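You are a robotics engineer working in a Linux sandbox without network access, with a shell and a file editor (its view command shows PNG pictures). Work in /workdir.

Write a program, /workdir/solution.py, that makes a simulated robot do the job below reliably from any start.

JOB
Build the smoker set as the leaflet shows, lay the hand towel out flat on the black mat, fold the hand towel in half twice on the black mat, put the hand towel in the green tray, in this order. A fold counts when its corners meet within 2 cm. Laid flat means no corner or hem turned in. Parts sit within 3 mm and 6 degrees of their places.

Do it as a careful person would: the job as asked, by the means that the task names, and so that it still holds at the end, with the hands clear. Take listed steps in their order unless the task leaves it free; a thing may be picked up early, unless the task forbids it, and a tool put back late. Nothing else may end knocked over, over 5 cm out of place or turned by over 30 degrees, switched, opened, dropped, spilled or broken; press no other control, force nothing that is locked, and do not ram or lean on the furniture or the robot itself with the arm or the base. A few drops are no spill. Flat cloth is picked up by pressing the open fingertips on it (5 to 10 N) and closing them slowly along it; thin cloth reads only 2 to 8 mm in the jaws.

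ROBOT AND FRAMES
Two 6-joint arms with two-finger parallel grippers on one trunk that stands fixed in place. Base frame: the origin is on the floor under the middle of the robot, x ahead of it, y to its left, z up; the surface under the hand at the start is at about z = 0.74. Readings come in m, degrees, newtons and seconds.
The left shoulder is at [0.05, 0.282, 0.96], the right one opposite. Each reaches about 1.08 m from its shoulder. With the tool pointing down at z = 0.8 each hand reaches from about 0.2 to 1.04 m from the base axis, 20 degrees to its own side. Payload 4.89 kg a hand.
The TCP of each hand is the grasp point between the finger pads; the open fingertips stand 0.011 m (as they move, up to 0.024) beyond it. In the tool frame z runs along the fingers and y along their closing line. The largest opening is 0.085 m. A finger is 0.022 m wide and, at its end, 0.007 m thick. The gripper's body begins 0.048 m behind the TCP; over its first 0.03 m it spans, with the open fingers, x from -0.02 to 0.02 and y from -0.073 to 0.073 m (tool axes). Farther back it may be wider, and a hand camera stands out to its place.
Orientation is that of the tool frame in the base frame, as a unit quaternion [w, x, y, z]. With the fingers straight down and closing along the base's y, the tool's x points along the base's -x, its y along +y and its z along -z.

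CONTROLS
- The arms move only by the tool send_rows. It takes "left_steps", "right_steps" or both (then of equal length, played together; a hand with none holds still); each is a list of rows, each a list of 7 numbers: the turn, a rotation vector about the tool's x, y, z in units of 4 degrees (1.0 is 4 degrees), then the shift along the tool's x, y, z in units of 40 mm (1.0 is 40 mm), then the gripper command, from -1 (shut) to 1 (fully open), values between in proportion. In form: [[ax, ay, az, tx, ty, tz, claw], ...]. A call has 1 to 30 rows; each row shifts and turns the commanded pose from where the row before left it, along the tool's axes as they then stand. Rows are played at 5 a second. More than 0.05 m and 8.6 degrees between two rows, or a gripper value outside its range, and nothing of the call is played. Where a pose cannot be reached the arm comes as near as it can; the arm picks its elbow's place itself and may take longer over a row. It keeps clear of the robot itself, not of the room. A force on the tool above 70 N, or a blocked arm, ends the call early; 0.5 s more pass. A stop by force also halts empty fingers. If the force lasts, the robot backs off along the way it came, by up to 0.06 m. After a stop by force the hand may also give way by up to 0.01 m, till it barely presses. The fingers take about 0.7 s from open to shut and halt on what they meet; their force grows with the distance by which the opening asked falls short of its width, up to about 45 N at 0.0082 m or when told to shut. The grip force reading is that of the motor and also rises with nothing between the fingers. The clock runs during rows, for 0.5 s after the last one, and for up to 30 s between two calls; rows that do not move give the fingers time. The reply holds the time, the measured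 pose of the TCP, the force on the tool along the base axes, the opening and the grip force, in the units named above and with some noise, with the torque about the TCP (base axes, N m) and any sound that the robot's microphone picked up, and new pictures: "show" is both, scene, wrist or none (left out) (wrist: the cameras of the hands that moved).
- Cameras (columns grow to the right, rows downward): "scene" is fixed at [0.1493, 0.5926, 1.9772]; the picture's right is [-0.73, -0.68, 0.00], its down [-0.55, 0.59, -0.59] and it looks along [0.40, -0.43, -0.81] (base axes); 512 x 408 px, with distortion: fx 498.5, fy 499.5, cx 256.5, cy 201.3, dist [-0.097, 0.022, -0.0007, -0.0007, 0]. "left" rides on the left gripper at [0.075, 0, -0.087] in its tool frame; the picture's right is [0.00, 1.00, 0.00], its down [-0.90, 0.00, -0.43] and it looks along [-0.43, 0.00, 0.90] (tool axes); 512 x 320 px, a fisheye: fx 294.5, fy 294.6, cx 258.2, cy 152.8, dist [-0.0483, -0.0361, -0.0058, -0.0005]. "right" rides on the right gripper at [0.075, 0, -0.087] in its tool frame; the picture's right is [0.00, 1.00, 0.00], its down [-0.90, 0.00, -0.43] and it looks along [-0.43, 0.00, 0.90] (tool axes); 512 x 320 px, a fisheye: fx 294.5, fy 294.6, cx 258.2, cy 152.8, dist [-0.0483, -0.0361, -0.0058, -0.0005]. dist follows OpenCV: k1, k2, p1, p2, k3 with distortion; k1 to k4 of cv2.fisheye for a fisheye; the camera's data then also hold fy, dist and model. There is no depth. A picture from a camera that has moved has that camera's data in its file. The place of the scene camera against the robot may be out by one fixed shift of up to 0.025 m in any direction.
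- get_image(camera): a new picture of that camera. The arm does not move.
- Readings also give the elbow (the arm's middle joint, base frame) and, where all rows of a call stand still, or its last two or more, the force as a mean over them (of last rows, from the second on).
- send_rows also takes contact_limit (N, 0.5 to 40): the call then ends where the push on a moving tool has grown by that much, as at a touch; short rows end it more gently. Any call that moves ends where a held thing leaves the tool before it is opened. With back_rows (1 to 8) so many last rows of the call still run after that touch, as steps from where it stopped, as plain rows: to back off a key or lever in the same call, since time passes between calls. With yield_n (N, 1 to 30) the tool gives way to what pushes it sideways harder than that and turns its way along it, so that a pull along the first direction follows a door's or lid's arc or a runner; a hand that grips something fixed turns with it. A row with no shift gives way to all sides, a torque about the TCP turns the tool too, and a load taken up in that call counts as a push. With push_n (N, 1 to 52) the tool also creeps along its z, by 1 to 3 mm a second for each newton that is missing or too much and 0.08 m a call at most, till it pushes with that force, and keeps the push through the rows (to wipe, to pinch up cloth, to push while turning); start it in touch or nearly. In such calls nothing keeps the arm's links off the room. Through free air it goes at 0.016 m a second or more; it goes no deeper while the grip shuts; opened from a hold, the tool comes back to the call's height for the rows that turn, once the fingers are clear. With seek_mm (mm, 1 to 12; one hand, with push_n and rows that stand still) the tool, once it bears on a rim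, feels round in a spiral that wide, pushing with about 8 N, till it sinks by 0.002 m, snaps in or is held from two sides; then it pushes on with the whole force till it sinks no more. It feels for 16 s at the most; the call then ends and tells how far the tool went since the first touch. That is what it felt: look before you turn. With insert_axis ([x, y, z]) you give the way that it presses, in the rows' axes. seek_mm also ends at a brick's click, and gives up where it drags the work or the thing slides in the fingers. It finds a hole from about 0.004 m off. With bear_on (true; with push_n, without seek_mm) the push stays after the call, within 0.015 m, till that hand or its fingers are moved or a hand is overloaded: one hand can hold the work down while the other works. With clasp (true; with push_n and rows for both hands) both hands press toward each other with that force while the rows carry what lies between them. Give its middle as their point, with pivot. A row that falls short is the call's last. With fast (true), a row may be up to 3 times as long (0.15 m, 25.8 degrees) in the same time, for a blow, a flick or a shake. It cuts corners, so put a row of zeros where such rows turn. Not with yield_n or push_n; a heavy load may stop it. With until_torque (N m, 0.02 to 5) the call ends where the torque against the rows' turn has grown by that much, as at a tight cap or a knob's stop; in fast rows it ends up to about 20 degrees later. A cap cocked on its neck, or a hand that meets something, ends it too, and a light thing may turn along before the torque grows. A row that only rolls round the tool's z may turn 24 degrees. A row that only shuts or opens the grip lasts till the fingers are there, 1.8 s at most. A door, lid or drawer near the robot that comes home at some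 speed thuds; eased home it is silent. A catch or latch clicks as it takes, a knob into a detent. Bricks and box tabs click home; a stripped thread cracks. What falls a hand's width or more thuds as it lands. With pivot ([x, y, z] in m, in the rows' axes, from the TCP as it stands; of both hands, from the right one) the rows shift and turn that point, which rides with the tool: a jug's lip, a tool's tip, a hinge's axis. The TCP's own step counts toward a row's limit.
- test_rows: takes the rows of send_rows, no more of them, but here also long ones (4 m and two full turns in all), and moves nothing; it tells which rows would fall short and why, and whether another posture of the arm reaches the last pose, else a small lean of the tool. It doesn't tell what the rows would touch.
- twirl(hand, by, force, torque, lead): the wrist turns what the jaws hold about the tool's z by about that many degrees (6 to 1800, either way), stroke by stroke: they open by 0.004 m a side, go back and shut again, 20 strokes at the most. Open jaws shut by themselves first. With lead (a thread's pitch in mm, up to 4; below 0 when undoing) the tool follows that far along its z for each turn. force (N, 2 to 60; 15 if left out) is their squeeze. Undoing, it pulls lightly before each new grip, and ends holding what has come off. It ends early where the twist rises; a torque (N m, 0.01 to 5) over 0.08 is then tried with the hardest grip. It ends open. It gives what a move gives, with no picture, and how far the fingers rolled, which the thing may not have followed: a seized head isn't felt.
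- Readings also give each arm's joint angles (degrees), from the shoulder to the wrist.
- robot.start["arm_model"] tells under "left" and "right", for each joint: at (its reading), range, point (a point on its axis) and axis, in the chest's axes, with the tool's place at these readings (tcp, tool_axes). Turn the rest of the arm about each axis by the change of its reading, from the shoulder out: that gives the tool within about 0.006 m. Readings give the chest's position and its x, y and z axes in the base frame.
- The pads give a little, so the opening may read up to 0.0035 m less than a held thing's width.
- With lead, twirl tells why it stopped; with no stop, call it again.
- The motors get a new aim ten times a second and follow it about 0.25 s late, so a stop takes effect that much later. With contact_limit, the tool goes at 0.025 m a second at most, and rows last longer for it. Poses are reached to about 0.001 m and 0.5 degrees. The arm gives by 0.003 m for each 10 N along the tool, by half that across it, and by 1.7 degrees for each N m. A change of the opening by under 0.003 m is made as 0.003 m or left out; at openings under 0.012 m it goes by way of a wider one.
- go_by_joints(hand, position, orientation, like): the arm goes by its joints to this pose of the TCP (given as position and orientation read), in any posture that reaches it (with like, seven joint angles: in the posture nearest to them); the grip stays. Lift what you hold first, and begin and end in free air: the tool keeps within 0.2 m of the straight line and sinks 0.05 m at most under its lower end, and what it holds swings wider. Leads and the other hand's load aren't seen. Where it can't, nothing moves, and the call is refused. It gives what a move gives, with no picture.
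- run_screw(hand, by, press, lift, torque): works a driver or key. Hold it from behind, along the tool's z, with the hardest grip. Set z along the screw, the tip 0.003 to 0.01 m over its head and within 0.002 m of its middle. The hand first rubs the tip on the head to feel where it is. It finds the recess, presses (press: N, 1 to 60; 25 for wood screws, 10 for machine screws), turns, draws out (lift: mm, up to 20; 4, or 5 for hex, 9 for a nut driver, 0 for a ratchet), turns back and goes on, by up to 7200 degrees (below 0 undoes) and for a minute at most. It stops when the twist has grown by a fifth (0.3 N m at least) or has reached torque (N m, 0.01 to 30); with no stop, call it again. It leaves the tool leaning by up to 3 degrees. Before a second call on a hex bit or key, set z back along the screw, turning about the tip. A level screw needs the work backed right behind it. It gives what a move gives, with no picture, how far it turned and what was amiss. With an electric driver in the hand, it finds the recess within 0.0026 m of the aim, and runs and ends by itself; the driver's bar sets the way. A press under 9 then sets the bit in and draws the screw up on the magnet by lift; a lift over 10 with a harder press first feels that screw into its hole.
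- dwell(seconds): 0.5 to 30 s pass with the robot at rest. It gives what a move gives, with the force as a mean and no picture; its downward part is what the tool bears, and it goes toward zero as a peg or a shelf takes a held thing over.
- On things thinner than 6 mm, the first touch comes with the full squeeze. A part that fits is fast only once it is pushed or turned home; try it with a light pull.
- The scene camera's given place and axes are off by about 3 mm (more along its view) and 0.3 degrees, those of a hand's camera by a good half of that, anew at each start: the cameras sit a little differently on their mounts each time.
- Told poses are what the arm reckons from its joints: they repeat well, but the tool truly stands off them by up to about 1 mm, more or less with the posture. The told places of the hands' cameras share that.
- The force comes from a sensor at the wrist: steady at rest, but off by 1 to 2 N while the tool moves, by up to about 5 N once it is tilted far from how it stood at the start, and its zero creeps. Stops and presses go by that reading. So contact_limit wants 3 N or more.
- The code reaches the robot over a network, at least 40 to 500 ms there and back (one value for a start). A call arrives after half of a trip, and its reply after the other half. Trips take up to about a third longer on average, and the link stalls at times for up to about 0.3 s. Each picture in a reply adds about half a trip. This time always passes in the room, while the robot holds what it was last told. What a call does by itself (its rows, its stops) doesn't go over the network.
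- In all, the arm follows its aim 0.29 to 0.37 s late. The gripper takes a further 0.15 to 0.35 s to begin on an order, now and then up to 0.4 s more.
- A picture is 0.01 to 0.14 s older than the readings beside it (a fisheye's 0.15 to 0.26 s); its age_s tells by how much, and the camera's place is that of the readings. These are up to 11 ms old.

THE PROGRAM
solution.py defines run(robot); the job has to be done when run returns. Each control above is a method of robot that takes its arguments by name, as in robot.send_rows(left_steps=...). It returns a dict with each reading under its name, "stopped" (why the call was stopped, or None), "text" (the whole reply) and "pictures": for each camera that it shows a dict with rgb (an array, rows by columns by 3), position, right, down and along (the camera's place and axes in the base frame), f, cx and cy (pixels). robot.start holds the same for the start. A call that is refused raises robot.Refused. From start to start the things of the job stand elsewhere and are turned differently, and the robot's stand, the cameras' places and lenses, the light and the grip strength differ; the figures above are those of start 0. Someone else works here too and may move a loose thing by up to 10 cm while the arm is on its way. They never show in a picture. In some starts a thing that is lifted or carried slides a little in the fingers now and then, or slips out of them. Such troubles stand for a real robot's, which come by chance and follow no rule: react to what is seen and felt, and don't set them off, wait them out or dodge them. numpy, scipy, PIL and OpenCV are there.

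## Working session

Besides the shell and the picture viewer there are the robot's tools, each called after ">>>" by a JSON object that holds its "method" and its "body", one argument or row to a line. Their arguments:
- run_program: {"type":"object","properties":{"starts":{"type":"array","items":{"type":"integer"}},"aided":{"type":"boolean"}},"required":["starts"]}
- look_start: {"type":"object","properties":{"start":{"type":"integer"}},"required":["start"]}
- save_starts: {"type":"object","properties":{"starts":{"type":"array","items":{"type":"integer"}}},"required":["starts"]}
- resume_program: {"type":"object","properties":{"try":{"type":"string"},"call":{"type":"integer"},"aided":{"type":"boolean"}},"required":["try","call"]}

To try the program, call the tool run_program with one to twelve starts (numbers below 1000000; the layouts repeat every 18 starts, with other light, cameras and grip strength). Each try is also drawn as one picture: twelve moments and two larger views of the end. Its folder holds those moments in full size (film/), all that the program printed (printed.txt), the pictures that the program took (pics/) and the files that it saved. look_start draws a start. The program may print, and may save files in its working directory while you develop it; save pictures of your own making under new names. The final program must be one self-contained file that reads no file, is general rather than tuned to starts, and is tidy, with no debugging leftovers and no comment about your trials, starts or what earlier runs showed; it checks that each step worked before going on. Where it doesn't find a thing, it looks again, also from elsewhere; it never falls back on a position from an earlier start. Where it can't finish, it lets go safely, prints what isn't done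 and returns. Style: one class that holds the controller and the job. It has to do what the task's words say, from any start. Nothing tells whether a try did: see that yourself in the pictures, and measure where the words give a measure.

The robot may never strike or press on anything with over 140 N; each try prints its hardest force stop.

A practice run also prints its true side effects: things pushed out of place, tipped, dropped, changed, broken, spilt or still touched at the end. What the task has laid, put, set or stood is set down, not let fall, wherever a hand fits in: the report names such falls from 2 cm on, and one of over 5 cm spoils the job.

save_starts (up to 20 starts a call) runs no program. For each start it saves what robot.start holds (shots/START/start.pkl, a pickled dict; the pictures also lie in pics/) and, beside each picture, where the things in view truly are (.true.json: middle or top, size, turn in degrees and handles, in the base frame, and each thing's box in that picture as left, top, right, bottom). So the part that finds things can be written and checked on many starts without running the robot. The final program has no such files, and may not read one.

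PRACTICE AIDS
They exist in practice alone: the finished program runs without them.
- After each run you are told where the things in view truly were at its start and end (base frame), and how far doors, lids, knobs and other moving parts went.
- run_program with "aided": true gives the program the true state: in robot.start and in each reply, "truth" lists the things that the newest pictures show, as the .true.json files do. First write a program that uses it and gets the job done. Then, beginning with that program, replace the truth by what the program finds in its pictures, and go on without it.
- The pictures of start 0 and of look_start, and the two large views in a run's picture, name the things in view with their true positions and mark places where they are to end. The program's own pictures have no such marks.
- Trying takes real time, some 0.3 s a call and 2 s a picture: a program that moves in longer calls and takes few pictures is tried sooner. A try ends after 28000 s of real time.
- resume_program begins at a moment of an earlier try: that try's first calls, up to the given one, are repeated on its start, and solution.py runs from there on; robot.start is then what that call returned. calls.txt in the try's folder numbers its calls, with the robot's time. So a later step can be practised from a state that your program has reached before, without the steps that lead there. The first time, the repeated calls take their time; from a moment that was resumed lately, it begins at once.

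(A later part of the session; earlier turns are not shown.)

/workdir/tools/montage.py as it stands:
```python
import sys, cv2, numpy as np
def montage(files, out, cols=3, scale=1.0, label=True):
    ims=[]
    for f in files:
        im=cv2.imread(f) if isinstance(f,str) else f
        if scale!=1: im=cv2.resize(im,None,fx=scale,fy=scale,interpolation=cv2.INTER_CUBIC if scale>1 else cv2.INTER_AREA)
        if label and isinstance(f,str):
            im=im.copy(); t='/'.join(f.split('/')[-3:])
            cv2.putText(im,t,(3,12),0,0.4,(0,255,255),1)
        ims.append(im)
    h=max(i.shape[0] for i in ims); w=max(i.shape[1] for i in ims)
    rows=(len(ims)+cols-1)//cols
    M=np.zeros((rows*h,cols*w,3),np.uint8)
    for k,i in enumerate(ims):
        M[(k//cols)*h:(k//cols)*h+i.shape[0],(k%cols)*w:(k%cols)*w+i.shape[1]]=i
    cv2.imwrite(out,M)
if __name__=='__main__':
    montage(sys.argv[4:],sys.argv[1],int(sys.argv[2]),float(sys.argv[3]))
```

```bash
cd /workdir; cat src/30_parts.py
```

```text
    # ------------------------------------------------------------------ finding the board and the parts

    def ground(self, name, place):
        """The height of a loose thing's middle: on the board, on the table, on the mat, or half on each."""
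        if name in PARTS and "board" in self.places and self.beside(place, "board") < 0:
            return self.top_of("board")[2]
        inside = -(np.abs(self.in_mat_frame(place)) - MAT / 2).max()
        reach = BOARD[0] / 2 if name == "board" else 0.7 * PARTS[name]["radius"]
        if inside < -reach:
            return self.table
        return self.table + MAT_THICKNESS * min(1.0, reach / max(reach - inside, 1e-6))

    def top_of(self, name):
        return self.places[name][:3] + height_of(name) * UP

    def seat_of(self, name):
        """Where a part's foot belongs, as (x, y, z, yaw); the tin goes to the robot's right, the dish to its left."""
        board = self.places["board"]
        along = {"tin": 1, "dish": -1}.get(name, 0) * RECESS_SPACING
        yaw = wrap(board[3] + 90, 180) - 90
        under = self.places[PARTS[name]["on"]]
        return np.array([*(under[:2] + along * heading(yaw)), under[2] + PARTS[name]["seat"], yaw])

    def follow_board(self):
        """Takes the parts that are in their seats to be there, wherever the board now is."""
        for name in self.seated:
            self.places[name] = self.seat_of(name)

    def find_things(self, pictures, names):
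        """Searches the table for the board or loose parts, the most distinct first, and notes those it finds."""
        grid = plan_grid(self.on_mat(0.06, -0.33), (0.3, 0.47), 0.0015)
        fields = functools.lru_cache(None)(lambda z: self.edge_field(pictures, grid, self.table + z))
        for name in [*names, *(self.seated if "board" in names else ())]:
            self.places.pop(name, None)
        for base, name in itertools.product((0, BOARD_TOP), SEARCH_ORDER):
            if name not in names or name in self.places or (base and "board" not in self.places):
                continue
            edges, period = edges_of(name), {"board": 180, "stone": 90}.get(name, 0)
            yaws = np.arange(0, period, 3.0 if name == "board" else 10.0) if period else [0.0]
            poses = [pose + [0, 0, base, 0]
                     for pose in self.likely_poses(lambda z: fields(round(z + base, 4)), grid, edges, yaws, 16)]
            fits = [self.fit_outline(pictures, edges, pose, (0.001, 0.001, 0, 1.5 * bool(period)), 3, 2) for pose in poses
                    if self.on_table(pose) and abs(self.ground(name, pose) - pose[2]) < 0.005
                    and self.clearance(pose[None, :3], ["board"] if base else []) > 0.008]
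            pose, score = max(fits, key=lambda fit: fit[1], default=(None, 0))
            if score > (0.24 if name == "board" and self.seated else 0.33):
                self.places[name] = np.array([*pose[:2], self.ground(name, pose), pose[3]])
                if name == "board":
                    self.follow_board()

    def search(self, names):
        """Looks over the parts' side of the table again for things that aren't where they were."""
        for near, far in ((-0.09, 0.11), (-0.02, 0.18)):
            spots = ((near, -0.27), (near, -0.5), (far, -0.5), (far, -0.27), (far - 0.1, -0.06))
            pictures = [self.look({"right": self.view_pose("right", at(self.on_mat(*spot), self.table), 0.36)})[0]
                        for spot in spots]
            self.find_things(pictures, names)
            if all(name in self.places for name in names):
                return

    def close_look(self, target, yaw=0.0, distance=0.17, slant=16.5):
        """The right hand's picture of a point, from as near and from as near that yaw as there is room."""
        options = itertools.product((0, 0.03, 0.06, 0.1, 0.15, 0.2), (0, 30, -30, 60, -60, 90, -90))
        for farther, swing in sorted(options, key=lambda option: option[0] + abs(option[1]) / 600):
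            pose = self.view_pose("right", target, distance + farther, yaw + swing, slant)
            if self.reaches("right", *pose) and self.hand_clearance(*pose) > 0.015:
                break
        return self.look({"right": pose}, 0.125)[0]

    def visible_edges(self, name, pictures):
        """The edge samples of a thing that no part hides from any of the cameras."""
        edges, place = edges_of(name), self.places[name]
        points = place[:3] + edges[:, 0] @ turn(UP, place[3]).T
        hidden = np.zeros(len(edges), bool)
        for picture, other in itertools.product(pictures, PARTS.keys() & self.places.keys() - {name}):
            if (name, other) != ("stone", "glass"):
                rays = points + (picture["position"] - points) * np.linspace(0.01, 0.8, 40)[:, None, None]
                level = (rays[..., 2] > self.places[other][2]) & (rays[..., 2] < self.top_of(other)[2])
                hidden |= (level & (self.beside(rays, other) < 0) & (points[:, 2] < self.top_of(other)[2] - 0.003)).any(0)
        return edges[~hidden] if hidden.mean() < 0.8 else edges

    def measure(self, name, pictures, span=5, any_height=False):
        """Fits a thing closely round the place it is thought to have. True, and the place noted, if it is there."""
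        edges = self.visible_edges(name, pictures)
        steps = (0.0012, 0.0012, 0.002 * any_height, {"board": 0.6, "stone": 3}.get(name, 0))
        place, score = self.fit_outline(pictures, edges, self.places[name], steps, 1, span)
        place, score = self.fit_outline(pictures, edges, place, np.divide(steps, 2), 3, 2)
        if score > 0.3:
            self.places[name] = place
        return score > 0.3

    def calibrate(self):
        """Looks at the board with the wrist turned three ways and corrects the right camera's place on its hand."""
        frames, fits = [], []
        for yaw in (-60, 20, 100):
            picture = self.close_look(self.top_of("board"), yaw, 0.2)
            if not self.measure("board", [picture], 6):
                return False
            frames.append(picture["tool"][1])
            fits.append(self.fit_outline([picture], self.visible_edges("board", [picture]), self.places["board"],
                                         (5e-4, 5e-4, 1e-3, 0.2), 4, 2)[0])
        height = self.places["board"][2]
        system = np.concatenate([np.c_[np.eye(3)[:, :2], -frame] for frame in frames] + [0.05 * np.eye(5)[2:]])
        values = np.concatenate([fit[:3] - height * UP for fit in fits] + [np.zeros(3)])
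        solution = np.linalg.lstsq(system, values, rcond=None)[0]
        if np.abs(system @ solution - values).max() > 0.002:
            return False
        self.mount["right"] += solution[2:]
        self.places["board"] = np.array([*solution[:2], height, np.median([fit[3] for fit in fits])])
        self.follow_board()
        return True

    def locate_board(self):
        """Makes sure of the board's place, searching for it if need be."""
        for _ in range(4):
            if "board" in self.places and self.calibrate():
                return
            self.search(["board", *(name for name in PARTS if name not in self.seated)])
        raise RuntimeError("the slate board was not found")

    def read_tin(self):
        """Looks at the tin's side from all round and notes its turn; its plain red side is its back."""
        place = self.places["tin"]
        radial = heading(np.arange(360.0)).T
        side = at(np.broadcast_to(place[:2] + 0.0207 * radial, (5, 360, 2)), place[2] + np.linspace(0.018, 0.026, 5)[:, None])
        redness, weight = np.zeros((2, 360))
        for yaw in (-120, 0, 120):
            picture = self.close_look(place[:3] + 0.022 * UP, yaw, 0.2, 42)
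            pixels, sight = project(picture, side), picture["position"] - side
            rays = side + sight * np.linspace(0.1, 0.8, 15)[:, None, None, None]
            free = np.all([(self.beside(rays, name) > 0) | (rays[..., 2] > self.top_of(name)[2]) for name in self.seated], (0, 1))
            facing = np.clip((unit(sight)[..., :2] * radial).sum(-1) - 0.1, 0, 1) ** 2
            facing *= free & (sample(picture["clear"], pixels) > 0.99)
            colour = np.log(sample(picture["colour"], pixels) + 4)
            redness += (facing * np.clip((colour[..., 0] - colour[..., 1] - 0.62) / 0.3, -1, 1)).sum(0)
            weight += facing.sum(0)
        plain = ndimage.uniform_filter1d(redness / (weight + 0.02), TIN_PLAIN_SIDE, mode="wrap")
        place[3] = wrap(ndimage.gaussian_filter1d(plain, 3, mode="wrap").argmax() - 90.0)

    # ------------------------------------------------------------------ building the smoker set

    @staticmethod
    def grip_position(name, place, frame):
        """Where the TCP is when the fingers hold a part that stands at a place."""
        part = PARTS[name]
        tips = place[:3] + (part["tips"] + 0.011 * abs(frame[2, 0])) * UP
        return tips - tip_length(part["width"]) * frame[:, 2]

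    def grips_round(self, name, place, lean, gap, skip):
        """For every ten degrees round a part at a place, the tool's axes and the room that they leave."""
        frames = [downward(yaw, lean, yaw) for yaw in place[3] + np.arange(0, 360, 10)]
        rooms = np.full(len(frames), -1.0)
        for index, frame in enumerate(frames):
            position = self.grip_position(name, place, frame)
            if self.reaches("right", position, frame) and self.reaches("right", position + 0.05 * UP, frame):
                room = min(self.hand_clearance(position + rise * UP, frame, gap, skip) for rise in (0, 0.025, 0.05))
                rooms[index] = min(room, 0.02) - abs(self.posture("right", position, frame)[1]) / 100000
        return frames, rooms

    def plan_grip(self, name):
        """The tool's axes for taking a part and for setting it down: with room, turning it right, leaning least."""
        width, seat = PARTS[name]["width"], self.seat_of(name)
        tower = [] if name in ("tin", "dish") else self.seated
        under = [name, "board", *tower] if self.beside(self.places[name], "board") < 0 else [name]
        tens = np.arange(0, 360, 10)
        unturned = np.abs(wrap(tens[:, None] - tens, PARTS[name].get("period", 10)))
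        plans = []
        for lean in (0, 6, -6, 12, -12, 18, 24, 30):
            takes, take_rooms = self.grips_round(name, self.places[name], lean, min(width + 0.018, OPEN), under)
            leaves, leave_rooms = self.grips_round(name, seat, lean, width + 0.012, [name, "board", *tower])
            if name == "stone":
                take_rooms[tens % 90 > 0] = -1
            room = np.minimum.outer(take_rooms, leave_rooms)
            worth = np.where(room > 0.003, 0.5, 0) + room + 0.1 * np.add.outer(take_rooms, leave_rooms) - unturned / 1000
            pair = np.unravel_index(worth.argmax(), worth.shape)
            plans.append((worth[pair], room[pair], takes[pair[0]], leaves[pair[1]]))
            if room[pair] > 0.003 and unturned[pair] == 0:
                break
        _, room, *frames = max(plans, key=lambda plan: plan[0])
        if room < -0.004:
            raise RuntimeError(f"there is no room to handle the {name}")
        return frames

    def take(self, name, frame):
        """Grips a part. Returns its foot and axes in the tool frame, or None."""
        part, place = PARTS[name], self.places[name]
        position, gap = self.grip_position(name, place, frame), min(part["width"] + 0.018, OPEN)
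        above = position + (part["height"] - part["tips"] + 0.008) * UP
        if not self.travel({"right": (above, frame, gap)}, above[2] - self.table + 0.01):
            return None
        if self.move({"right": (position, frame)}, step=0.005, contact_limit=5):
            self.move({"right": (position, frame, 0.0), "rows": 4}, {"rows": 4})
        if not self.holds(name):
            self.move({"right": (None, None, gap), "rows": 3}, {"rows": 4}, {"right": (above + 0.02 * UP,)}, step=0.015)
            return None
        position, frame = self.pose("right")
        del self.places[name]
        return frame.T @ (place[:3] - position) * [1, 0, 1], frame.T @ turn(UP, self.yaw_of(frame))

    def holds(self, name):
        return self.gap["right"] == 0 and abs(self.opening("right") - PARTS[name]["width"]) < 0.0045

    @staticmethod
    def holding(grip, point, yaw):
        """The right hand's pose with the foot of what it holds at a point."""
        foot, upright = grip
        frame = turn(UP, yaw) @ upright.T
        return point[:3] - frame @ foot, frame

    def carry(self, name, grip, place, yaw):
        """Takes a held part to above a place, as low over all things as it may be if it slides in the fingers."""
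        part, (foot, upright) = PARTS[name], grip
        headroom = max(0.012, part["height"] - part["tips"] + 0.004)
        rings = [circle_edges(part["radius"] * size, 0.008 - headroom, count=12)[:, 0] for size in (0.4, 1)]
        self.load = foot + np.concatenate(rings) @ upright.T
        start, held = self.pose("right")
        goal, frame = self.holding(grip, at(place, self.table + headroom), yaw)
        start = (at(start, goal[2]), held, 0.0)
        way = [start] + self.waypoints([{"right": (goal, frame)}], 0.015, {"right": start})["right"]
        rises = [next((rise for rise in np.arange(0, 0.25, 0.004)
                       if self.hand_clearance(position + rise * UP, frame, part["width"]) > 0.0079), 0.25)
                 for position, frame, _ in way]
        self.load = self.load[:0]
        levels = ndimage.maximum_filter1d(rises, 5)
        levels[0] = max(levels[0], self.pose("right")[0][2] + 0.012 - goal[2])
        legs = [{"right": (position + level * UP, frame)} for (position, frame, _), level in zip(way, levels)]
        return (self.move({**legs[0], "step": 0.008}, {"rows": 1}, *legs[1:], {"rows": 2}, step=0.02)
                and self.holds(name))

    def slide_of(self, name, grip):
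        """How far the camera shows a held part to have slid down between the fingers."""
        picture = self.snap("right")
        (position, frame), (foot, upright) = picture["tool"], grip
        slides = np.arange(-0.002, PARTS[name]["height"] - PARTS[name]["tips"], 0.0005)
        feet = position + (foot - slides[:, None] * upright[:, 2]) @ frame.T
        places = feet[:, None] + np.linspace(-0.002, 0.002, 9)[:, None] * frame[:, 0]
        scores = self.edge_score([picture], edges_of(name), places, frame @ upright).max(1)
        self.note("SLIDE", name, slides[scores.argmax()] * 1000, scores.max(), scores[slides < 0.002].max())
        return slides[scores.argmax()] if scores.max() > max(0.3, scores[slides < 0.002].max() + 0.12) else 0.0

    def lower(self, name, grip, place, yaw, rim):
        """Lowers a held part past a rim of some height until it stands at a place. True if it got down there."""
        for aside in [(0, 0)] + [0.0013 * heading(angle) for angle in range(0, 360, 90)]:
            high, low = ({"right": self.holding(grip, place[:3] + at(aside, rise), yaw)} for rise in (rim + 0.004, -0.005))
            if self.move(high, {"rows": 1}, step=0.005, contact_limit=4):
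                self.move(low, step=0.002, contact_limit=4)
            if not self.holds(name):
                return False
            position, frame = self.pose("right")
            short = (position + frame @ grip[0])[2] - place[2]
            self.note("DEPTH", name, aside, short * 1000, rim * 1000, self.state["right_wrist_force"], self.state["right_wrist_torque"])
            if short < 0.003 or short - self.slide_of(name, grip) < 0.003:
                return True
            self.move({"right": (position + 0.004 * UP,)})
        return False

    def lower_stone(self, grip, place, yaw):
        """Lowers the stone as deep into the glass as the fingers fit. True if it got there."""
        position, frame = self.holding(grip, place[:3] + STONE_DROP * UP, yaw)
        self.move({"right": (position + 0.05 * UP, frame)}, {"rows": 1}, {"right": (position, frame)}, step=0.004, contact_limit=4)
        return self.pose("right")[0][2] < position[2] + 0.004

    def release(self, name, deep=False):
        """Opens the fingers a little and draws them up off a part; deep in the glass they narrow again first."""
        part = PARTS[name]
        gap, position = part["width"] + (0.0045 if deep else 0.013), self.pose("right")[0]
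        self.move({"right": (None, None, gap)}, {"rows": 5})
        if self.opening("right") < gap - 0.002:
            self.move({"rows": 4, "right": ()})
        if deep:
            self.move({"right": (None, None, 0.02)}, {"rows": 4})
        rise = 0.045 if deep else part["height"] - part["tips"] + 0.012
        self.move({"right": (position + rise * UP,)}, step=0.008)

    def set_in(self, name, grip, origin, yaw):
        """Sets a held part in its seat or, failing that, back where it came from. True if it went to its seat."""
        origin_yaw, seat = self.yaw_of(self.pose("right")[1]), self.seat_of(name)
        rim = self.top_of("basket" if name == "lid" else PARTS[name]["on"])[2] - seat[2]
        arrived = self.carry(name, grip, seat, yaw)
        board = self.places["board"]
        if arrived and self.measure("board", [self.snap("right")], 3):
            moved = self.places["board"] - board
            if np.linalg.norm(moved[:2]) < 0.0025 and abs(moved[3]) < 1.5:
                self.places["board"] = board
                if self.lower_stone(grip, seat, yaw) if name == "stone" else self.lower(name, grip, seat, yaw, rim):
                    self.places[name] = seat
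                    self.release(name, name == "stone")
                    return True
        if self.holds(name) and self.carry(name, grip, origin, origin_yaw):
            self.lower(name, grip, origin, origin_yaw, 0.0)
        if self.holds(name):
            self.places[name] = origin
        self.release(name)
        return False

    def sits_right(self, name, tolerance):
        """Looks at a part in its seat from two sides. True if it is there, at the right height and turned right."""
        pictures = [self.close_look(self.top_of("glass" if name == "stone" else name), yaw) for yaw in (55, -55)]
        if name in ("coaster", "tin", "dish"):
            self.measure("board", pictures, 2)
        if name == "stone":
            self.measure("glass", pictures, 3)
        if not self.measure(name, pictures, 6, name != "stone"):
            del self.places[name]
            return False
        if name == "tin":
            self.read_tin()
        error = self.places[name] - self.seat_of(name)
        self.note("SITS", name, error[:3] * 1000, wrap(error[3], PARTS[name].get("period", 1)))
        if name == "stone":
            return True
        if max(np.linalg.norm(error[:2]), abs(error[2])) > tolerance:
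            return False
        self.places[name][2] -= error[2]
        return name != "tin" or abs(wrap(error[3])) < 4

    def note(self, *_):
        pass

    def place_part(self, name):
        """Finds a part, takes it and sets it in its place, until it is seen to sit there."""
        loose = [other for other in PARTS if other not in self.seated]
        fresh = True
        for attempt in range(7):
            if name not in self.places:
                self.search(loose)
                fresh = True
            if name not in self.places:
                break
            if fresh:
                picture = self.close_look(self.top_of(name), self.yaw_of(self.plan_grip(name)[0]))
                if not self.measure(name, [picture]):
                    del self.places[name]
                    continue
                if name == "tin":
                    self.read_tin()
            origin = self.places[name]
            take, leave = self.plan_grip(name)
            grip = self.take(name, take)
            fresh = grip is None or not self.set_in(name, grip, origin, self.yaw_of(leave))
            if fresh and grip is not None:
                self.locate_board()
                if name not in self.places:
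                    self.places[name] = self.seat_of(name)
                    fresh = False
            if not fresh and self.sits_right(name, 0.0022 + 0.0002 * attempt):
                self.seated.append(name)
                return
        raise RuntimeError(f"the {name} could not be set in its place")

    def clear_mat(self):
        """Pushes the finished set off the mat, if it lies on it, with the fingertips against the board's end."""
        for _ in range(3):
            board = self.places["board"]
            away = heading(self.mat_yaw - 90 + wrap(board[3] - self.mat_yaw + 90, 180))
            outline = board[:2] + rectangle_edges(BOARD, 0, part=1)[:, 0, :2] @ axes(board[3])
            if not within(outline, self.mat, self.mat_yaw, MAT, -0.004).any():
                return
            distance = next(shift for shift in np.arange(0, 0.5, 0.002)
                            if not within(outline + shift * away, self.mat, self.mat_yaw, MAT, 0.004).any())
            frame, gap = downward(bearing(away)), 0.05
            start = at(board[:2] - away * (BOARD[0] / 2 + 0.021), self.table + 0.006 + tip_length(gap))
            self.travel({"right": (start + 0.04 * UP, frame, gap)}, 0.2)
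            if self.move({"right": (start,)}, step=0.005, contact_limit=5):
                self.move({"right": (start + at(away, 0) * (distance + 0.01),)}, step=0.004, contact_limit=20)
            end = self.pose("right")[0]
            self.move({"right": (end - at(away, 0) * 0.012,)}, {"right": (end + at(-0.012 * away, 0.04),)}, step=0.012)
            board[:2] += away * max(0, (end - start)[:2] @ away - 0.01)
            board[2] = self.ground("board", board)
            self.follow_board()
            self.locate_board()
        raise RuntimeError("the board could not be moved off the mat")

    def build_smoker(self):
        self.rest("left")
        self.locate_board()
        for name in PARTS:
            self.place_part(name)
        self.clear_mat()
```

```bash
cd /workdir; cat src/40_towel.py src/90_tail.py
```

```text
    # ------------------------------------------------------------------ finding the towel

    def find_towel(self, pictures, height=0.006):
        """The towel as seen from above: its outline, area, centre and whether all of it was in view."""
        pitch = 0.0015
        grid = plan_grid(self.on_mat(0.05, 0.13), (0.33, 0.45), pitch, self.mat_yaw)
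        pale, shown = self.pale_things(pictures, grid, self.table + height)
        pale &= self.on_table(grid) & (self.behind_stands(grid) < -0.004)
        mask = cv2.morphologyEx(pale.astype(np.uint8), cv2.MORPH_OPEN, disc(1))
        mask = cv2.morphologyEx(mask, cv2.MORPH_CLOSE, disc(3))
        contours = cv2.findContours(mask, cv2.RETR_EXTERNAL, cv2.CHAIN_APPROX_NONE)[0]
        contour = max(contours, key=cv2.contourArea, default=None)
        if contour is None or cv2.contourArea(contour) * pitch ** 2 < 0.004:
            return None
        columns, rows = contour[:, 0].T
        outline = ndimage.gaussian_filter1d(grid[rows, columns], 1.0, axis=0, mode="wrap")
        length = np.r_[0, np.cumsum(np.linalg.norm(np.diff(outline, axis=0), axis=1))]
        outline = np.stack([np.interp(np.arange(0, length[-1], 0.002), length, c) for c in outline.T], -1)
        if cv2.contourArea(outline.astype(np.float32), oriented=True) < 0:
            outline = outline[::-1]
        body = cv2.drawContours(np.zeros_like(mask), [contour], 0, 1, -1) > 0
        hidden = cv2.dilate((~shown).astype(np.uint8), disc(3))[rows, columns]
        return {"outline": outline, "area": body.sum() * pitch ** 2, "centre": grid[body].mean(0),
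                "body": grid[::4, ::4][body[::4, ::4]], "whole": hidden.mean() < 0.01}

    def look_at_towel(self, centre, height=0.006):
        """Looks at the towel from two sides, and again from elsewhere while it is not all in view."""
        search = [self.on_mat(*spot) for spot in ((0, 0), (-0.05, 0.3), (0.15, 0.33), (-0.05, -0.15))]
        towel = None
        for _ in range(6):
            beside = at(heading(self.mat_yaw + 90) * 0.07, 0)
            target = at(centre, self.table)
            views = {hand: self.view_pose(hand, target + SIDE[hand] * beside, 0.44, self.mat_yaw - 90 * SIDE[hand])
                     for hand in HANDS}
            if all(frame[2, 2] < -0.9 for _, frame, _ in views.values()):
                pictures = self.look(views)
            else:
                hand = min(HANDS, key=lambda name: views[name][1][2, 2])
                self.rest(OTHER[hand])
                poses = [self.view_pose(hand, target + side * beside, 0.46, self.mat_yaw - 30 * side) for side in (1, -1)]
                pictures = [self.look({hand: pose})[0] for pose in poses]
            towel = self.find_towel(pictures, height)
            if towel is not None and towel["whole"]:
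                break
            if towel is None and not search:
                break
            centre = search.pop(0) if towel is None else towel["centre"]
        if towel is None:
            raise RuntimeError("the towel was not found")
        return towel

    @staticmethod
    def towel_tips(outline):
        """The points of an outline: each with its place, its inward direction and how like a true corner it is."""
        ahead, behind = unit(np.roll(outline, -7, 0) - outline), unit(outline - np.roll(outline, 7, 0))
        bend = np.degrees(np.arctan2(behind[:, 0] * ahead[:, 1] - behind[:, 1] * ahead[:, 0], (behind * ahead).sum(1)))
        tips = []
        for index in np.flatnonzero((bend > 28) & (bend == ndimage.maximum_filter1d(bend, 17, mode="wrap"))):
            sides, middles, ragged = [], [], 0.0
            for sign in (-1, 1):
                run = outline[(index + sign * np.arange(3, 19)) % len(outline)]
                _, spread, directions = np.linalg.svd(run - run.mean(0))
                sides.append(directions[0] * np.sign(directions[0] @ (run[-1] - run[0])))
                middles.append(run.mean(0))
                ragged += spread[1] / np.sqrt(len(run))
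            angle = np.degrees(np.arccos(np.clip(sides[0] @ sides[1], -1, 1)))
            lengths = np.linalg.lstsq(np.array([sides[0], -sides[1]]).T, middles[1] - middles[0], rcond=None)[0]
            blunt = np.linalg.norm(middles[0] + sides[0] * lengths[0] - outline[index])
            square = np.exp(-0.5 * ((angle - 90) / (12 if angle > 90 else 25)) ** 2)
            crisp = np.exp(-0.5 * (max(blunt - 0.003, 0) / 0.003) ** 2 - 0.5 * (max(ragged - 0.0008, 0) / 0.0015) ** 2)
            tips.append({"at": outline[index], "inward": unit(sides[0] + sides[1]), "corner": square * crisp})
        return tips

    def towel_rectangle(self, towel):
        """The rectangle that fits the towel best: centre, yaw (nearest the mat's), size, and the worst misfit."""
        outline = towel["outline"]
        centre, _, yaw = cv2.minAreaRect((outline * 1000).astype(np.float32))
        yaw = self.mat_yaw + wrap(yaw - self.mat_yaw, 90)
        size = np.ptp(outline @ axes(yaw).T, axis=0)

        def misfit(values):
            return (np.abs((outline - values[:2]) @ axes(values[2]).T) - values[3:] / 2).max(1)

        fit = least_squares(misfit, [*np.array(centre) / 1000, yaw, *size], loss="soft_l1", f_scale=0.002,
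                            x_scale=[1, 1, 400, 1, 1]).x
        corners = fit[:2] + (np.array([(1, 1), (1, -1), (-1, -1), (-1, 1)]) * fit[3:] / 2) @ axes(fit[2])
        missing = np.linalg.norm(outline[:, None] - corners, axis=-1).min(0)
        return {"centre": fit[:2], "yaw": fit[2], "size": fit[3:], "misfit": np.abs(misfit(fit)).max(),
                "corner_gap": missing.max()}

    @staticmethod
    def lies_flat(shape):
        """Whether a fitted towel has its full size, straight hems and all four corners out."""
        return np.all(np.abs(shape["size"] - TOWEL) < 0.011) and shape["misfit"] < 0.009 and shape["corner_gap"] < 0.01

    # ------------------------------------------------------------------ handling cloth

    def pinch_pose(self, hand, hem, inward, bite, camera_side):
        """A pose with a fingertip on the table on either side of a hem, and the way it shifts as it shuts; or None."""
        depth, spare, creep = bite
        point, gap = hem + inward * (depth - spare) / 2, depth + spare
        yaw = bearing(inward) - 90
        if -heading(yaw) @ camera_side < 0:
            yaw += 180
        options = itertools.product((0, 15, -15, 30, -30, 45, -45), range(-36, 37, 4), (0, 180))
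        for swing, lean, flip in sorted(options, key=lambda o: abs(o[0]) + abs(o[1]) + o[2] / 3):
            frame = downward(yaw + swing + flip, lean, yaw + swing)
            position = at(point, self.table + MAT_THICKNESS + 0.011 * abs(frame[2, 0])) - tip_length(gap) * frame[:, 2]
            fingertips = point + np.outer([-1, 1], frame[:2, 1]) * (gap / 2 + 0.004)
            if (self.reaches(hand, position + 0.03 * UP, frame) and self.on_table(fingertips, 0.004).all()
                    and self.hand_clearance(position, frame, gap) > 0.004):
                return position, frame, gap, frame[:, 1] * np.sign(frame[:2, 1] @ inward) * creep * gap / 2
        return None

    def towel_still_there(self, towel, hands):
        """Whether the hands' cameras see the towel where it was."""
        grid = plan_grid(towel["centre"], 0.22, 0.004)
        views = [self.pale_things([self.snap(hand)], grid, self.table + 0.008) for hand in hands]
        outline = (towel["outline"] - grid[0, 0])[:, ::-1] / 0.004
        body = cv2.fillPoly(np.zeros(grid.shape[:2], np.uint8), [outline.round().astype(np.int32)], 1)
        inside = cv2.erode(body, disc(3)) > 0
        around = (cv2.dilate(body, disc(10)) > cv2.dilate(body, disc(5))) & within(grid, self.mat, self.mat_yaw, MAT, -0.01)
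        return any(pale[inside].sum() >= 0.75 * shown[inside].sum() and pale[around].sum() <= 0.15 * shown[around].sum() + 5
                   for pale, shown in views)

    def pinch(self, towel, poses, thickness=0.008):
        """Presses the open fingertips on the cloth and shuts them. Returns the hands that hold it."""
        self.rest(*(hand for hand in HANDS if hand not in poses))
        above = {hand: self.within_reach(hand, p + 0.08 * UP, f) + (g,) for hand, (p, f, g, _) in poses.items()}
        if not self.travel(above, 0.2) or not self.towel_still_there(towel, poses):
            return []
        if not self.move({hand: (p + (thickness + 0.02) * UP, f) for hand, (p, f, _, _) in poses.items()},
                         {**{hand: (p + thickness * UP,) for hand, (p, *_) in poses.items()}, "step": 0.01}):
            return []
        self.move({**{hand: () for hand in poses}, "rows": 3},
                  {**{hand: (self.pose(hand)[0] + poses[hand][3], None, 0.0) for hand in poses}, "rows": 8}, push_n=7)
        self.move({**{hand: (self.pose(hand)[0] + 0.015 * UP,) for hand in poses}, "step": 0.008})
        return [hand for hand in poses if self.holds_cloth(hand)]

    def holds_cloth(self, hand):
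        return self.gap[hand] == 0 and self.opening(hand) > 0.0012

    def cloth_pose(self, hand, point, height, frame):
        """The pose with the shut fingertips at a height over a point of the mat."""
        return self.within_reach(hand, at(point, self.table + MAT_THICKNESS + height), frame, tip_length(0.005))

    def fingertips(self, hand):
        position, frame = self.pose(hand)
        return position + tip_length(0.005) * frame[:, 2]

    def let_go(self, hands, away=np.zeros(2), gap=0.035):
        """Opens the fingers a little and draws them off the cloth, upward and in a direction."""
        poses = {hand: self.pose(hand) for hand in hands}
        self.move({hand: (None, None, gap) for hand in hands}, {"rows": 5},
                  {**{hand: (p + at(0.025 * away, 0.028),) for hand, (p, _) in poses.items()}, "step": 0.008},
                  {hand: self.within_reach(hand, p + at(0.035 * away, 0.08), f) for hand, (p, f) in poses.items()}, step=0.02)

    def set_cloth_down(self, hands):
        """Lowers whatever cloth the hands hold and lets it go."""
        holding = [hand for hand in hands if self.holds_cloth(hand)]
        if holding:
            self.move({hand: self.cloth_pose(hand, self.fingertips(hand), 0.03, self.pose(hand)[1]) for hand in holding},
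                      step=0.025)
        self.let_go(hands)

    # ------------------------------------------------------------------ laying the towel out

    def take_a_corner(self, towel, pull, hands, misses):
        """Pinches the towel's most corner-like tip in about a direction. Returns the hand and the way into the cloth."""
        def worth(tip):
            missed = sum(np.linalg.norm(tip["at"] - point) < 0.03 for point in misses)
            return tip["corner"] - 1.2 * (tip["inward"] @ pull) - 0.6 * missed + self.random.normal(0, 0.15)

        bite = (min(0.036 + 0.01 * len(misses), 0.06), 0.009, 0.0)
        tips = sorted(self.towel_tips(towel["outline"]), key=worth, reverse=True)
        for inset, tip, hand in itertools.product((0, 0.015, 0.035), tips, hands):
            hem = tip["at"] + inset * tip["inward"]
            pose = self.pinch_pose(hand, hem, tip["inward"], bite, heading(180 - 30 * SIDE[hand]))
            if pose is not None:
                if self.pinch(towel, {hand: pose}, 0.016):
                    return hand, tip["inward"]
                misses.append(tip["at"])
                self.let_go([hand])
                return None, None
        raise RuntimeError("no point of the towel can be taken hold of")

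    def drag_towel(self, towel, misses):
        """Pulls the towel by a tip across the middle of the mat. Returns where it should then lie."""
        pull = unit(self.on_mat(0.03, 0) - towel["centre"] + self.random.normal(0, 0.01, 2))
        end = self.on_mat(*np.clip(self.in_mat_frame(self.mat + 0.16 * pull) + [0.02, 0], -0.14, [0.11, 0.15]))
        hands = sorted(HANDS, key=lambda name: max(np.linalg.norm(p - self.shoulder(name)[:2]) for p in (towel["centre"], end)))
        hand, inward = self.take_a_corner(towel, pull, hands[:1], misses)
        if hand is None:
            return towel["centre"]
        held = self.pose(hand)[1]
        yaw = self.yaw_of(held) + np.clip(wrap(bearing(-pull) - bearing(inward)), -45, 45)
        frame = downward(np.clip(yaw, -130, 130))
        self.move({hand: self.cloth_pose(hand, self.fingertips(hand), 0.05, held)},
                  {hand: self.cloth_pose(hand, end - 0.03 * pull, 0.05, frame)},
                  {hand: self.cloth_pose(hand, end, 0.01, frame)}, step=0.03)
        self.let_go([hand], pull / 2)
        return end - 0.17 * pull

    def trail_towel(self):
        """Lets the towel hang by the left hand alone and lays it out along the mat's diagonal."""
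        way = heading(self.mat_yaw + 45)
        held = self.pose("left")[1]
        yaw = self.mat_yaw + (-45 if abs(wrap(self.yaw_of(held) - self.mat_yaw + 45)) < 150 else 135)
        path = ((0.22, 0.39, 0), (0.2, 0.34, 5), (0.14, 0.3, 10), (0.0, 0.16, 20), (-0.13, 0.03, 25), (-0.16, 0.012, 25))
        legs = [{"left": self.cloth_pose("left", self.mat + along * way, height, downward(yaw, lean, bearing(way)))}
                for along, height, lean in path]
        if self.move({"left": self.cloth_pose("left", self.fingertips("left"), 0.39, held)}, legs[0], {"rows": 3}, *legs[1:], step=0.028):
            self.let_go(["left"], -way, 0.02)
        else:
            self.set_cloth_down(["left"])

    def choose_pair(self, towel, noise, misses):
        """Pinch poses for the two points of the towel most likely to be the ends of one hem; or None."""
        choices = []
        for first, second in itertools.combinations(self.towel_tips(towel["outline"]), 2):
            line = first["at"] - second["at"]
            length = np.linalg.norm(line)
            normal = unit(line[::-1] * [-1, 1])
            sides = (towel["body"] - first["at"]) @ normal
            beyond = min((sides > 0.01).mean(), (sides < -0.01).mean())
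            missed = sum(np.linalg.norm(tip["at"] - point) < 0.03 for point in misses for tip in (first, second))
            worth = (first["corner"] + second["corner"] + 0.8 * np.exp(-0.5 * ((length - TOWEL + 0.01) / 0.035) ** 2)
                     - 3 * beyond - 10 * max(length - 0.29, 0) - 0.4 * missed + self.random.normal(0, noise))
            worth += 0.2 * abs(unit(line) @ heading(self.mat_yaw + 90))
            if line @ heading(self.mat_yaw + 90) < 0:
                first, second = second, first
            if 0.16 < length < 0.31:
                choices.append((worth, first, second, normal * np.sign(sides.mean())))
        for _, first, second, normal in sorted(choices, key=lambda choice: -choice[0]):
            poses = {}
            for hand, tip, other in (("left", first, second), ("right", second, first)):
                across = normal if normal @ tip["inward"] > 0.5 else tip["inward"]
                outward = unit(tip["at"] - other["at"])
                hem = tip["at"] + 0.018 * (tip["inward"] - across * (across @ tip["inward"]))
                poses[hand] = self.pinch_pose(hand, hem, across, self.v["lay_bite"], outward)
                if poses[hand] is None or poses[hand][1][:2, 0] @ outward < 0:
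                    break
            else:
                return poses
        return None

    def held_edge(self, ahead, height, width, lean=0.0):
        """Poses of both hands holding an edge of the towel across the mat."""
        poses = {}
        for hand in HANDS:
            point = self.on_mat(ahead, SIDE[hand] * width / 2 + max(0, width - 0.27) / 3)
            frame = downward(self.mat_yaw - 90 * SIDE[hand], lean, self.mat_yaw)
            poses[hand] = self.cloth_pose(hand, point, height, frame)
        return poses

    def hang_and_lay(self, towel, poses, misses):
        """Lifts the towel by two points, pulls the edge between them taut and lays it out from the far side."""
        holding = self.pinch(towel, poses)
        tips = {hand: self.fingertips(hand)[:2] for hand in HANDS}
        if len(holding) < 2:
            misses += [tips[hand] for hand in HANDS if hand not in holding]
            return self.set_cloth_down(HANDS)
        middle, line = (tips["left"] + tips["right"]) / 2, tips["left"] - tips["right"]
        width = np.linalg.norm(line) - 0.01
        swing = wrap(bearing(line) - self.mat_yaw - 90)
        legs = []
        for part, height in ((0.0, 0.1), (0.33, 0.24), (0.67, 0.3)):
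            centre = middle + (self.on_mat(0.0, 0) - middle) * min(1, 0.25 + 1.5 * part)
            yaw = self.mat_yaw + swing * (1 - part)
            legs.append({hand: self.cloth_pose(hand, centre + SIDE[hand] * width / 2 * heading(yaw + 90), height,
                                               downward(yaw - 90 * SIDE[hand])) for hand in HANDS})
        if not self.move(*legs, self.held_edge(0.03, 0.32, width), step=0.035) or not all(map(self.holds_cloth, HANDS)):
            return self.set_cloth_down(HANDS)
        self.move(self.held_edge(0.03, 0.32, 0.32), step=0.005, contact_limit=3)
        width = np.linalg.norm((self.fingertips("left") - self.fingertips("right"))[:2]) - 0.006
        self.note("WIDTH", width * 1000)
        if self.holds_cloth("left") and (width > 0.3 or not self.holds_cloth("right")):
            self.move({"right": (None, None, OPEN)}, {"rows": 5})
            self.rest("right")
            return self.trail_towel()
        free, end, lean = TOWEL - self.v["lay_bite"][0], self.v["lay_bite"][0] - 0.148, self.v["lay_lean"]
        path = ((0.165, free - 0.012, 10), (0.125, free - 0.025, 12), (0.07, free - 0.07, 18), (-0.01, 0.1, 26),
                (end + 0.025, 0.028, lean), (end, 0.011, lean))
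        if self.move(self.held_edge(0.17, free + 0.03, width, 10), {"rows": 3},
                     *({**self.held_edge(ahead, height, width, lean), "step": 0.018} for ahead, height, lean in path), step=0.025):
            self.let_go(HANDS, -heading(self.mat_yaw), self.v["lay_gap"])
        else:
            self.set_cloth_down(HANDS)

    def spread_towel(self, centre):
        """Works on the towel until it lies flat and square on the mat. Returns it and its rectangle."""
        best, stuck, misses, last = 0.0, 0, [], None
        for _ in range(16):
            towel = self.look_at_towel(centre)
            shape = self.towel_rectangle(towel)
            on_mat = within(towel["outline"], self.mat, self.mat_yaw, MAT)
            if self.lies_flat(shape) and on_mat.all() and abs(shape["yaw"] - self.mat_yaw) < 15:
                return towel, shape
            if last is not None and np.linalg.norm(towel["centre"] - last) > 0.03:
                misses.clear()
            stuck = 0 if towel["area"] > best + 0.003 else stuck + 1
            best, last, centre = max(best, towel["area"]), towel["centre"], self.mat
            spread, off = towel["area"] / TOWEL ** 2, np.linalg.norm(towel["centre"] - self.mat)
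            poses = None
            self.vary("lay")
            if off < 0.17 and (spread > 0.8 or stuck % 3 < 2):
                poses = self.choose_pair(towel, 0.1 * stuck if spread < 0.85 else 0.03 * stuck, misses)
            if poses is not None:
                self.hang_and_lay(towel, poses, misses)
            elif off > 0.17 and self.beside(towel["centre"], "tray") > 0.03 and self.v["drag"]:
                centre = self.drag_towel(towel, misses)
            elif self.take_a_corner(towel, np.zeros(2), ["left"], misses)[0]:
                self.trail_towel()
            else:
                centre = towel["centre"]
        raise RuntimeError("the towel would not lie flat on the mat")

    # ------------------------------------------------------------------ folding

    def fold_over(self, towel, shape, direction, hands, thickness):
        """Takes the edge that lies against a direction and lays it on the opposite one. True if it was carried over."""
        length, width = np.abs(axes(bearing(direction)) @ axes(shape["yaw"]).T) @ shape["size"]
        aside = heading(bearing(direction) + 90)
        aside *= np.sign(aside @ heading(self.mat_yaw + 90) + 1e-6)
        lanes = {hand: shape["centre"] + aside * SIDE[hand] * (width / 2 - 0.016) * (len(hands) - 1) for hand in hands}
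        poses = {}
        for hand in hands:
            camera_side = aside * SIDE[hand] if len(hands) == 2 else heading(180)
            poses[hand] = self.pinch_pose(hand, lanes[hand] - direction * length / 2, direction, self.v["bite"], camera_side)
        if None in poses.values():
            return False
        if len(self.pinch(towel, poses, thickness + 0.004)) < len(hands):
            self.set_cloth_down(hands)
            return False
        span = length / 2 - self.v["short"]
        legs = []
        for angle in range(20, 181, 20):
            along, height = -span * np.cos(np.radians(angle)), 0.65 * span * np.sin(np.radians(angle))
            legs.append({})
            for hand in hands:
                yaw = self.yaw_of(poses[hand][1])
                yaw += wrap(bearing(direction) - 90 - yaw, 180) * angle / 180
                frame = downward(yaw, 35 * max(0, angle - 60) / 120, bearing(-direction))
                legs[-1][hand] = self.cloth_pose(hand, lanes[hand] + along * direction, height + thickness + 0.011, frame)
        carried = self.move(*legs, step=0.02) and all(map(self.holds_cloth, hands))
        if carried:
            self.let_go(hands, direction, 0.01 + 2 * thickness)
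        else:
            self.set_cloth_down(hands)
        return carried

    def put_in_tray(self, towel, shape, edge):
        """Takes the folded towel by the edge in a direction, and lays it in the tray."""
        hand = "left"
        length = np.abs(edge @ axes(shape["yaw"]).T) @ shape["size"]
        pose = self.pinch_pose(hand, shape["centre"] + edge * length / 2, -edge, self.v["bite"], heading(180))
        if pose is None:
            return False
        if not self.pinch(towel, {hand: pose}, 0.018):
            self.set_cloth_down([hand])
            return False
        ahead = heading(wrap(self.places["tray"][3], 90))
        yaw = self.yaw_of(pose[1])
        laid = bearing(ahead) - 90
        self.move({hand: self.cloth_pose(hand, shape["centre"] + edge * length * 0.25, 0.06, pose[1])},
                  {hand: self.cloth_pose(hand, shape["centre"] - edge * length * 0.1, 0.13, pose[1])},
                  {hand: self.cloth_pose(hand, shape["centre"] - edge * length * 0.1, 0.17, downward(yaw))}, step=0.02)
        end = self.v["bite"][0] - 0.074
        path = ((0.065, 0.17, 0), (0.065, 0.115, 5), (0.04, 0.09, 12), (0.0, 0.055, 20), (end + 0.012, 0.032, 25), (end, 0.022, 25))
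        legs = [{hand: self.cloth_pose(hand, self.places["tray"][:2] + ahead * along, height, downward(laid, lean, bearing(ahead)))}
                for along, height, lean in path]
        self.move({**legs[0], "step": 0.025}, {"rows": 3}, *legs[1:], step=0.012)
        self.let_go([hand], -0.4 * ahead, 0.035)
        return True

def run(robot):
    Job(robot).run()
```

```bash
cd /workdir; cat dev.py; cat solution.py; cat tools/tlog.py; cat tools/off.py
```

```text
"""logging wrapper used during development only"""
import copy, time, pickle, traceback, numpy as np
from main import *
def log(*a):
    open('log.txt','a').write(' '.join(str(x) for x in a)+'\n')
def r3(v,k=3): return np.round(np.asarray(v,float),k).tolist()
class Spy:
    def __init__(s,robot):
        s.r=robot; s.start=robot.start; s.Refused=robot.Refused; s.truth={}; s.n=0; s.t=0; s.note(robot.start)
    def note(s,r):
        for t in r.get('truth') or []: s.truth[t['name']]=t
    def __getattr__(s,name):
        def call(**k):
            t0=time.time(); r=getattr(s.r,name)(**k); s.n+=1; s.note(r)
            if name=='get_image':
                p=r['pictures'][k['camera']]; log(' #%d'%s.n,'pic',k['camera']); return r
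            if 'time' in r:
                s.t=r['time']
                hs=[h for h in HANDS if h+'_steps' in k] or HANDS
                extra={a:b for a,b in r.items() if not a.startswith(('left_','right_','chest','left joints','right joints')) and a not in('text','pictures','truth','time','stopped')}
                log(' #%d'%s.n,'t',r['time'],name if name!='send_rows' else len(k[hs[0]+'_steps']),{a:b for a,b in k.items() if 'steps' not in a} or '',*[f"{h[0]} {r[h+'_position']} F{r[h+'_wrist_force']} g{r[h+'_finger_gap']}" for h in hs],(r['stopped'] or '')[:90],str(extra or '')[:260] if not r['stopped'] else r.get('heard',''),'rt%.0f'%(time.time()-t0))
            return r
        return call
class Dev(Job):
    def __init__(s,robot):
        super().__init__(Spy(robot)); s.npic=0; s.aided='truth' in robot.start; s.stage=None; s.v={}; s.rng=np.random.default_rng(int(np.asarray(robot.start['pictures']['scene']['rgb']).sum()))
    def develop(s,camera,raw):
        p=super().develop(camera,raw); s.npic+=1; p['id']=s.npic
        keep={k:raw[k] for k in raw}; st={k:v for k,v in s.state.items() if k not in('pictures','text','arm_model','truth')}
        pickle.dump(dict(camera=camera,raw=keep,state=st,truth=dict(s.robot.truth),mount=s.mount.get(camera),places=copy.deepcopy(s.places),call=s.robot.n),open('p%03d.pkl'%s.npic,'wb'))
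        return p
    def keep(s,tag,**k):
        env={a:copy.deepcopy(getattr(s,a)) for a in('mat','mat_yaw','table','table_near','table_left','places','stands','wood_tint')}
        pickle.dump(dict(tag=tag,env=env,truth=dict(s.robot.truth),call=s.robot.n,t=s.robot.t,stage=s.stage,v=dict(s.v),**k),open('events.pkl','ab'))
    def towel_truth(s):
        t=s.robot.truth.get('hand towel'); return t and (t['own_corners'],t['lies_open'],t['top_z'])
    def find_towel(s,pictures,height=0.006):
        t=super().find_towel(pictures,height); s.keep('towel',pics=[p['id'] for p in pictures],towel=t,height=height)
        if t is None: log('TOWEL none'); return t
        sh=s.towel_rectangle(t)
        log('TOWEL pics',[p['id'] for p in pictures],'area %.2f'%(t['area']/TOWEL**2),t['whole'],{k:r3(v,4) for k,v in sh.items()},'TRUE',s.towel_truth()); return t
    def pinch(s,towel,poses,*a,**k):
        r=super().pinch(towel,poses,*a,**k); log('PINCH',list(poses),'->',r,[s.opening(h) for h in poses])
        s.peek('pinched',list(poses),poses=poses); return r
    def peek(s,tag,hands,**k):
        if s.aided and s.stage in ('fold1','fold2','tray'):
            p=s.snap(hands[0]); s.keep(tag,pic=p['id'],tips={h:s.fingertips(h) for h in hands},gaps={h:s.opening(h) for h in hands},**k)
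    def let_go(s,hands,*a,**k):
        s.peek('release',list(hands)); return super().let_go(hands,*a,**k)
    def vary(s,stage):
        s.stage=stage; s.v={k:v[s.rng.integers(len(v))] for k,v in s.variants[stage].items()}
        if 'both' in s.v: s.v['bite'],s.v['short']=s.v.pop('both')
        log('STEP',stage,s.v)
    def drag_towel(s,*a): log('STEP drag'); s.stage='drag'; return super().drag_towel(*a)
    def trail_towel(s,*a): log('STEP trail'); s.stage='trail'; return super().trail_towel(*a)
    def towel_still_there(s,*a):
        r=super().towel_still_there(*a)
        if not r: log('NOT THERE pic',s.npic)
        return r
    def move(s,*legs,**k):
        way=s.waypoints(legs,k.get('step',0.04)); r=super().move(*legs,**k)
        if r and 'push_n' not in k:
            for h,w in way.items():
                e=np.linalg.norm(w[-1][0]-s.pose(h)[0])
                if e>0.006: log('SHORT',h,r3(w[-1][0]),r3(e))
        return r
    def note(s,*a):
        log(*[x if isinstance(x,str) else r3(x,2) for x in a])
    def true(s,name):
        t=s.robot.truth.get(FULL[name]); return t and (t['centre'][:2],t['foot_top_z'][0],t['yaw'],t['tilt'])
    def measure(s,name,pictures,*a):
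        before=s.places[name].copy(); r=super().measure(name,pictures,*a)
        v=s.outline_score(pictures,s.visible_edges(name,pictures),s.places[name][None])[0]
        log('MEASURE',name,'pic',[p['id'] for p in pictures],r,r3(s.places[name],4),'moved',r3((s.places[name]-before)[:3]*1000,1),'%.2f'%v,'TRUE',s.true(name)); return r
    def read_tin(s):
        super().read_tin(); log('TIN',s.npic,s.places['tin'][3],'TRUE',s.true('tin'))
    def calibrate(s):
        r=super().calibrate(); log('CAL',r,r3(s.mount['right']*1000,2),r3(s.places['board'],4)); return r
    def find_things(s,pictures,names):
        super().find_things(pictures,names); log('FOUND',[p['id'] for p in pictures],{n:r3(s.places[n]) if n in s.places else None for n in names})
    def plan_grip(s,name):
        r=super().plan_grip(name); log('PLAN',name,[(round(s.yaw_of(f)),r3(f[2,0],2)) for f in r]); return r
FULL={'coaster':'copper coaster','glass':'small whisky glass','stone':'grey chilling stone','top':'oak smoker top','basket':'steel chip basket','lid':'walnut smoker lid','tin':'red oak chip tin','dish':'blue almond dish','board':'slate serving board'}
import sys; sys.path.insert(0,'/workdir')
from dev import *
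def run(robot):
    j=Dev(robot)
    j.variants={'lay':dict(lay_bite=[(0.03,0.006,0.0),(0.024,0.006,1.0),(0.026,0.006,0.5)],lay_lean=[30,38],lay_gap=[0.016,0.026],drag=[True,False]),
      'fold1':dict(both=[((0.023,0.006,1.0),0.024),((0.023,0.006,0.5),0.028),((0.023,0.007,0.0),0.033)]),
      'fold2':dict(both=[((0.032,0.008,0.0),0.044),((0.032,0.007,1.0),0.032),((0.042,0.007,1.0),0.042),((0.034,0.007,0.5),0.04)]),
      'tray':dict(bite=[(0.037,0.013,0.0),(0.035,0.01,1.0),(0.045,0.01,0.5)])}
    try:
        j.survey(); j.keep('survey')
        j.build_smoker(); log('BUILT',j.robot.t)
    except Exception:
        log(traceback.format_exc()); print(traceback.format_exc()[-200:])
    t0=j.robot.t; centre=j.on_mat(-0.07,0.3)
    try:
        while j.robot.t<t0+480:
            towel,shape=j.spread_towel(centre); log('FLAT')
            j.vary('fold1'); ok=j.fold_over(towel,shape,-heading(shape['yaw']),HANDS,0.004); centre=j.mat
            if not ok: continue
            towel=j.look_at_towel(shape['centre']-0.06*heading(shape['yaw']),0.009); shape=j.towel_rectangle(towel)
            j.vary('fold2'); ok=j.fold_over(towel,shape,heading(shape['yaw']+90),['left'],0.008)
            if not ok: continue
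            towel=j.look_at_towel(shape['centre']+0.06*heading(shape['yaw']+90),0.014); shape=j.towel_rectangle(towel)
            if shape['size'].max()>0.168: continue
            j.vary('tray')
            if j.put_in_tray(towel,shape,-heading(shape['yaw']+90)):
                centre=j.places['tray'][:2]; j.look_at_towel(centre,0.016); j.stage=None
    except Exception:
        log(traceback.format_exc()); print(traceback.format_exc()[-200:])
import sys,re,ast,numpy as np
for d in sys.argv[1:]:
    print('==',d); t=0
    for l in open(d+'/log.txt'):
        m=re.match(r' #\d+ t ([\d.]+)',l)
        if m: t=float(m[1])
        if l.startswith('TOWEL pics'):
            a=re.match(r"TOWEL pics (\[.*?\]) area ([\d.]+) (\w+) (\{.*\}) TRUE (.*)",l)
            sh=ast.literal_eval(a[4]); tr=ast.literal_eval(a[5])
            s=''
            if tr:
                c=np.array(tr[0]); D=np.linalg.norm(c[:,None,:2]-c[None,:,:2],axis=-1)*1000
                s='open %.2f top %.0f d01 %.0f d12 %.0f d23 %.0f d30 %.0f d02 %.0f d13 %.0f'%(tr[1],(tr[2]-.74)*1000,D[0,1],D[1,2],D[2,3],D[3,0],D[0,2],D[1,3])
            print(' t%3.0f'%t,a[1],a[2],a[3][0],'c',np.round(sh['centre'],3),'yaw %.0f'%sh['yaw'],'sz',np.round(np.array(sh['size'])*1000).astype(int),'mis %.0f cg %.0f'%(sh['misfit']*1000,sh['corner_gap']*1000),'|',s)
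        elif l.startswith(('PINCH','NOT','STEP','Runtime')): print('     ',l.strip()[:120])
import sys,json,pickle,glob,types
sys.path.insert(0,'/workdir'); sys.path.insert(0,'/workdir/tools')
import numpy as np, cv2
from montage import montage
import main; from main import *
def truth(s):
    return {t['name']:t for c in('scene','left','right') for t in json.load(open(f'/workdir/shots/{s%18}/pics/000_{c}.true.json'))['things']}
def job(s):
    r=types.SimpleNamespace(start=pickle.load(open(f'/workdir/shots/{s%18}/start.pkl','rb')))
    return Job(r)
def pic(j,png,gap=0.085):
    """develop a saved picture; the tool pose is reckoned back from the camera's"""
    p=json.load(open(png[:-4]+'.json')); p['rgb']=cv2.imread(png)[...,::-1].copy(); cam=png.split('_')[-1][:-4]
    if cam!='scene':
        C=np.array([p['right'],p['down'],p['along']]).T; T=np.array([[0,1,0],[-0.9031,0,-0.4295],[-0.4295,0,0.9031]]).T
        R=Rotation.from_matrix(C@T.T); x,y,z,w=R.as_quat()
        j.state=dict(j.state); j.state[cam+'_orientation']=[w,x,y,z]; j.state[cam+'_position']=np.array(p['position'])-R.as_matrix()@CAMERA_AT; j.state[cam+'_finger_gap']=gap
    return j.develop(cam,p)
def bgr(c): return np.clip(c,0,255).astype(np.uint8)[...,::-1].copy()
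def events(d):
    f=open(d+'/events.pkl','rb'); out=[]
    while True:
        try: out.append(pickle.load(f))
        except EOFError: return out
def load(j,d,n,mount=None):
    r=pickle.load(open(f'{d}/p{n:03d}.pkl','rb')); j.state=r['state']
    if r['camera'] in HANDS: j.mount[r['camera']]=r['mount'][:3] if mount is None else mount
    p=j.develop(r['camera'],r['raw']); p['id']=n; p['truth']=r['truth']; p['call']=r['call']; return p
def setenv(j,ev):
    for k,v in ev['env'].items(): setattr(j,k,v)
FULL={'coaster':'copper coaster','glass':'small whisky glass','stone':'grey chilling stone','top':'oak smoker top','basket':'steel chip basket','lid':'walnut smoker lid','tin':'red oak chip tin','dish':'blue almond dish','board':'slate serving board'}
```

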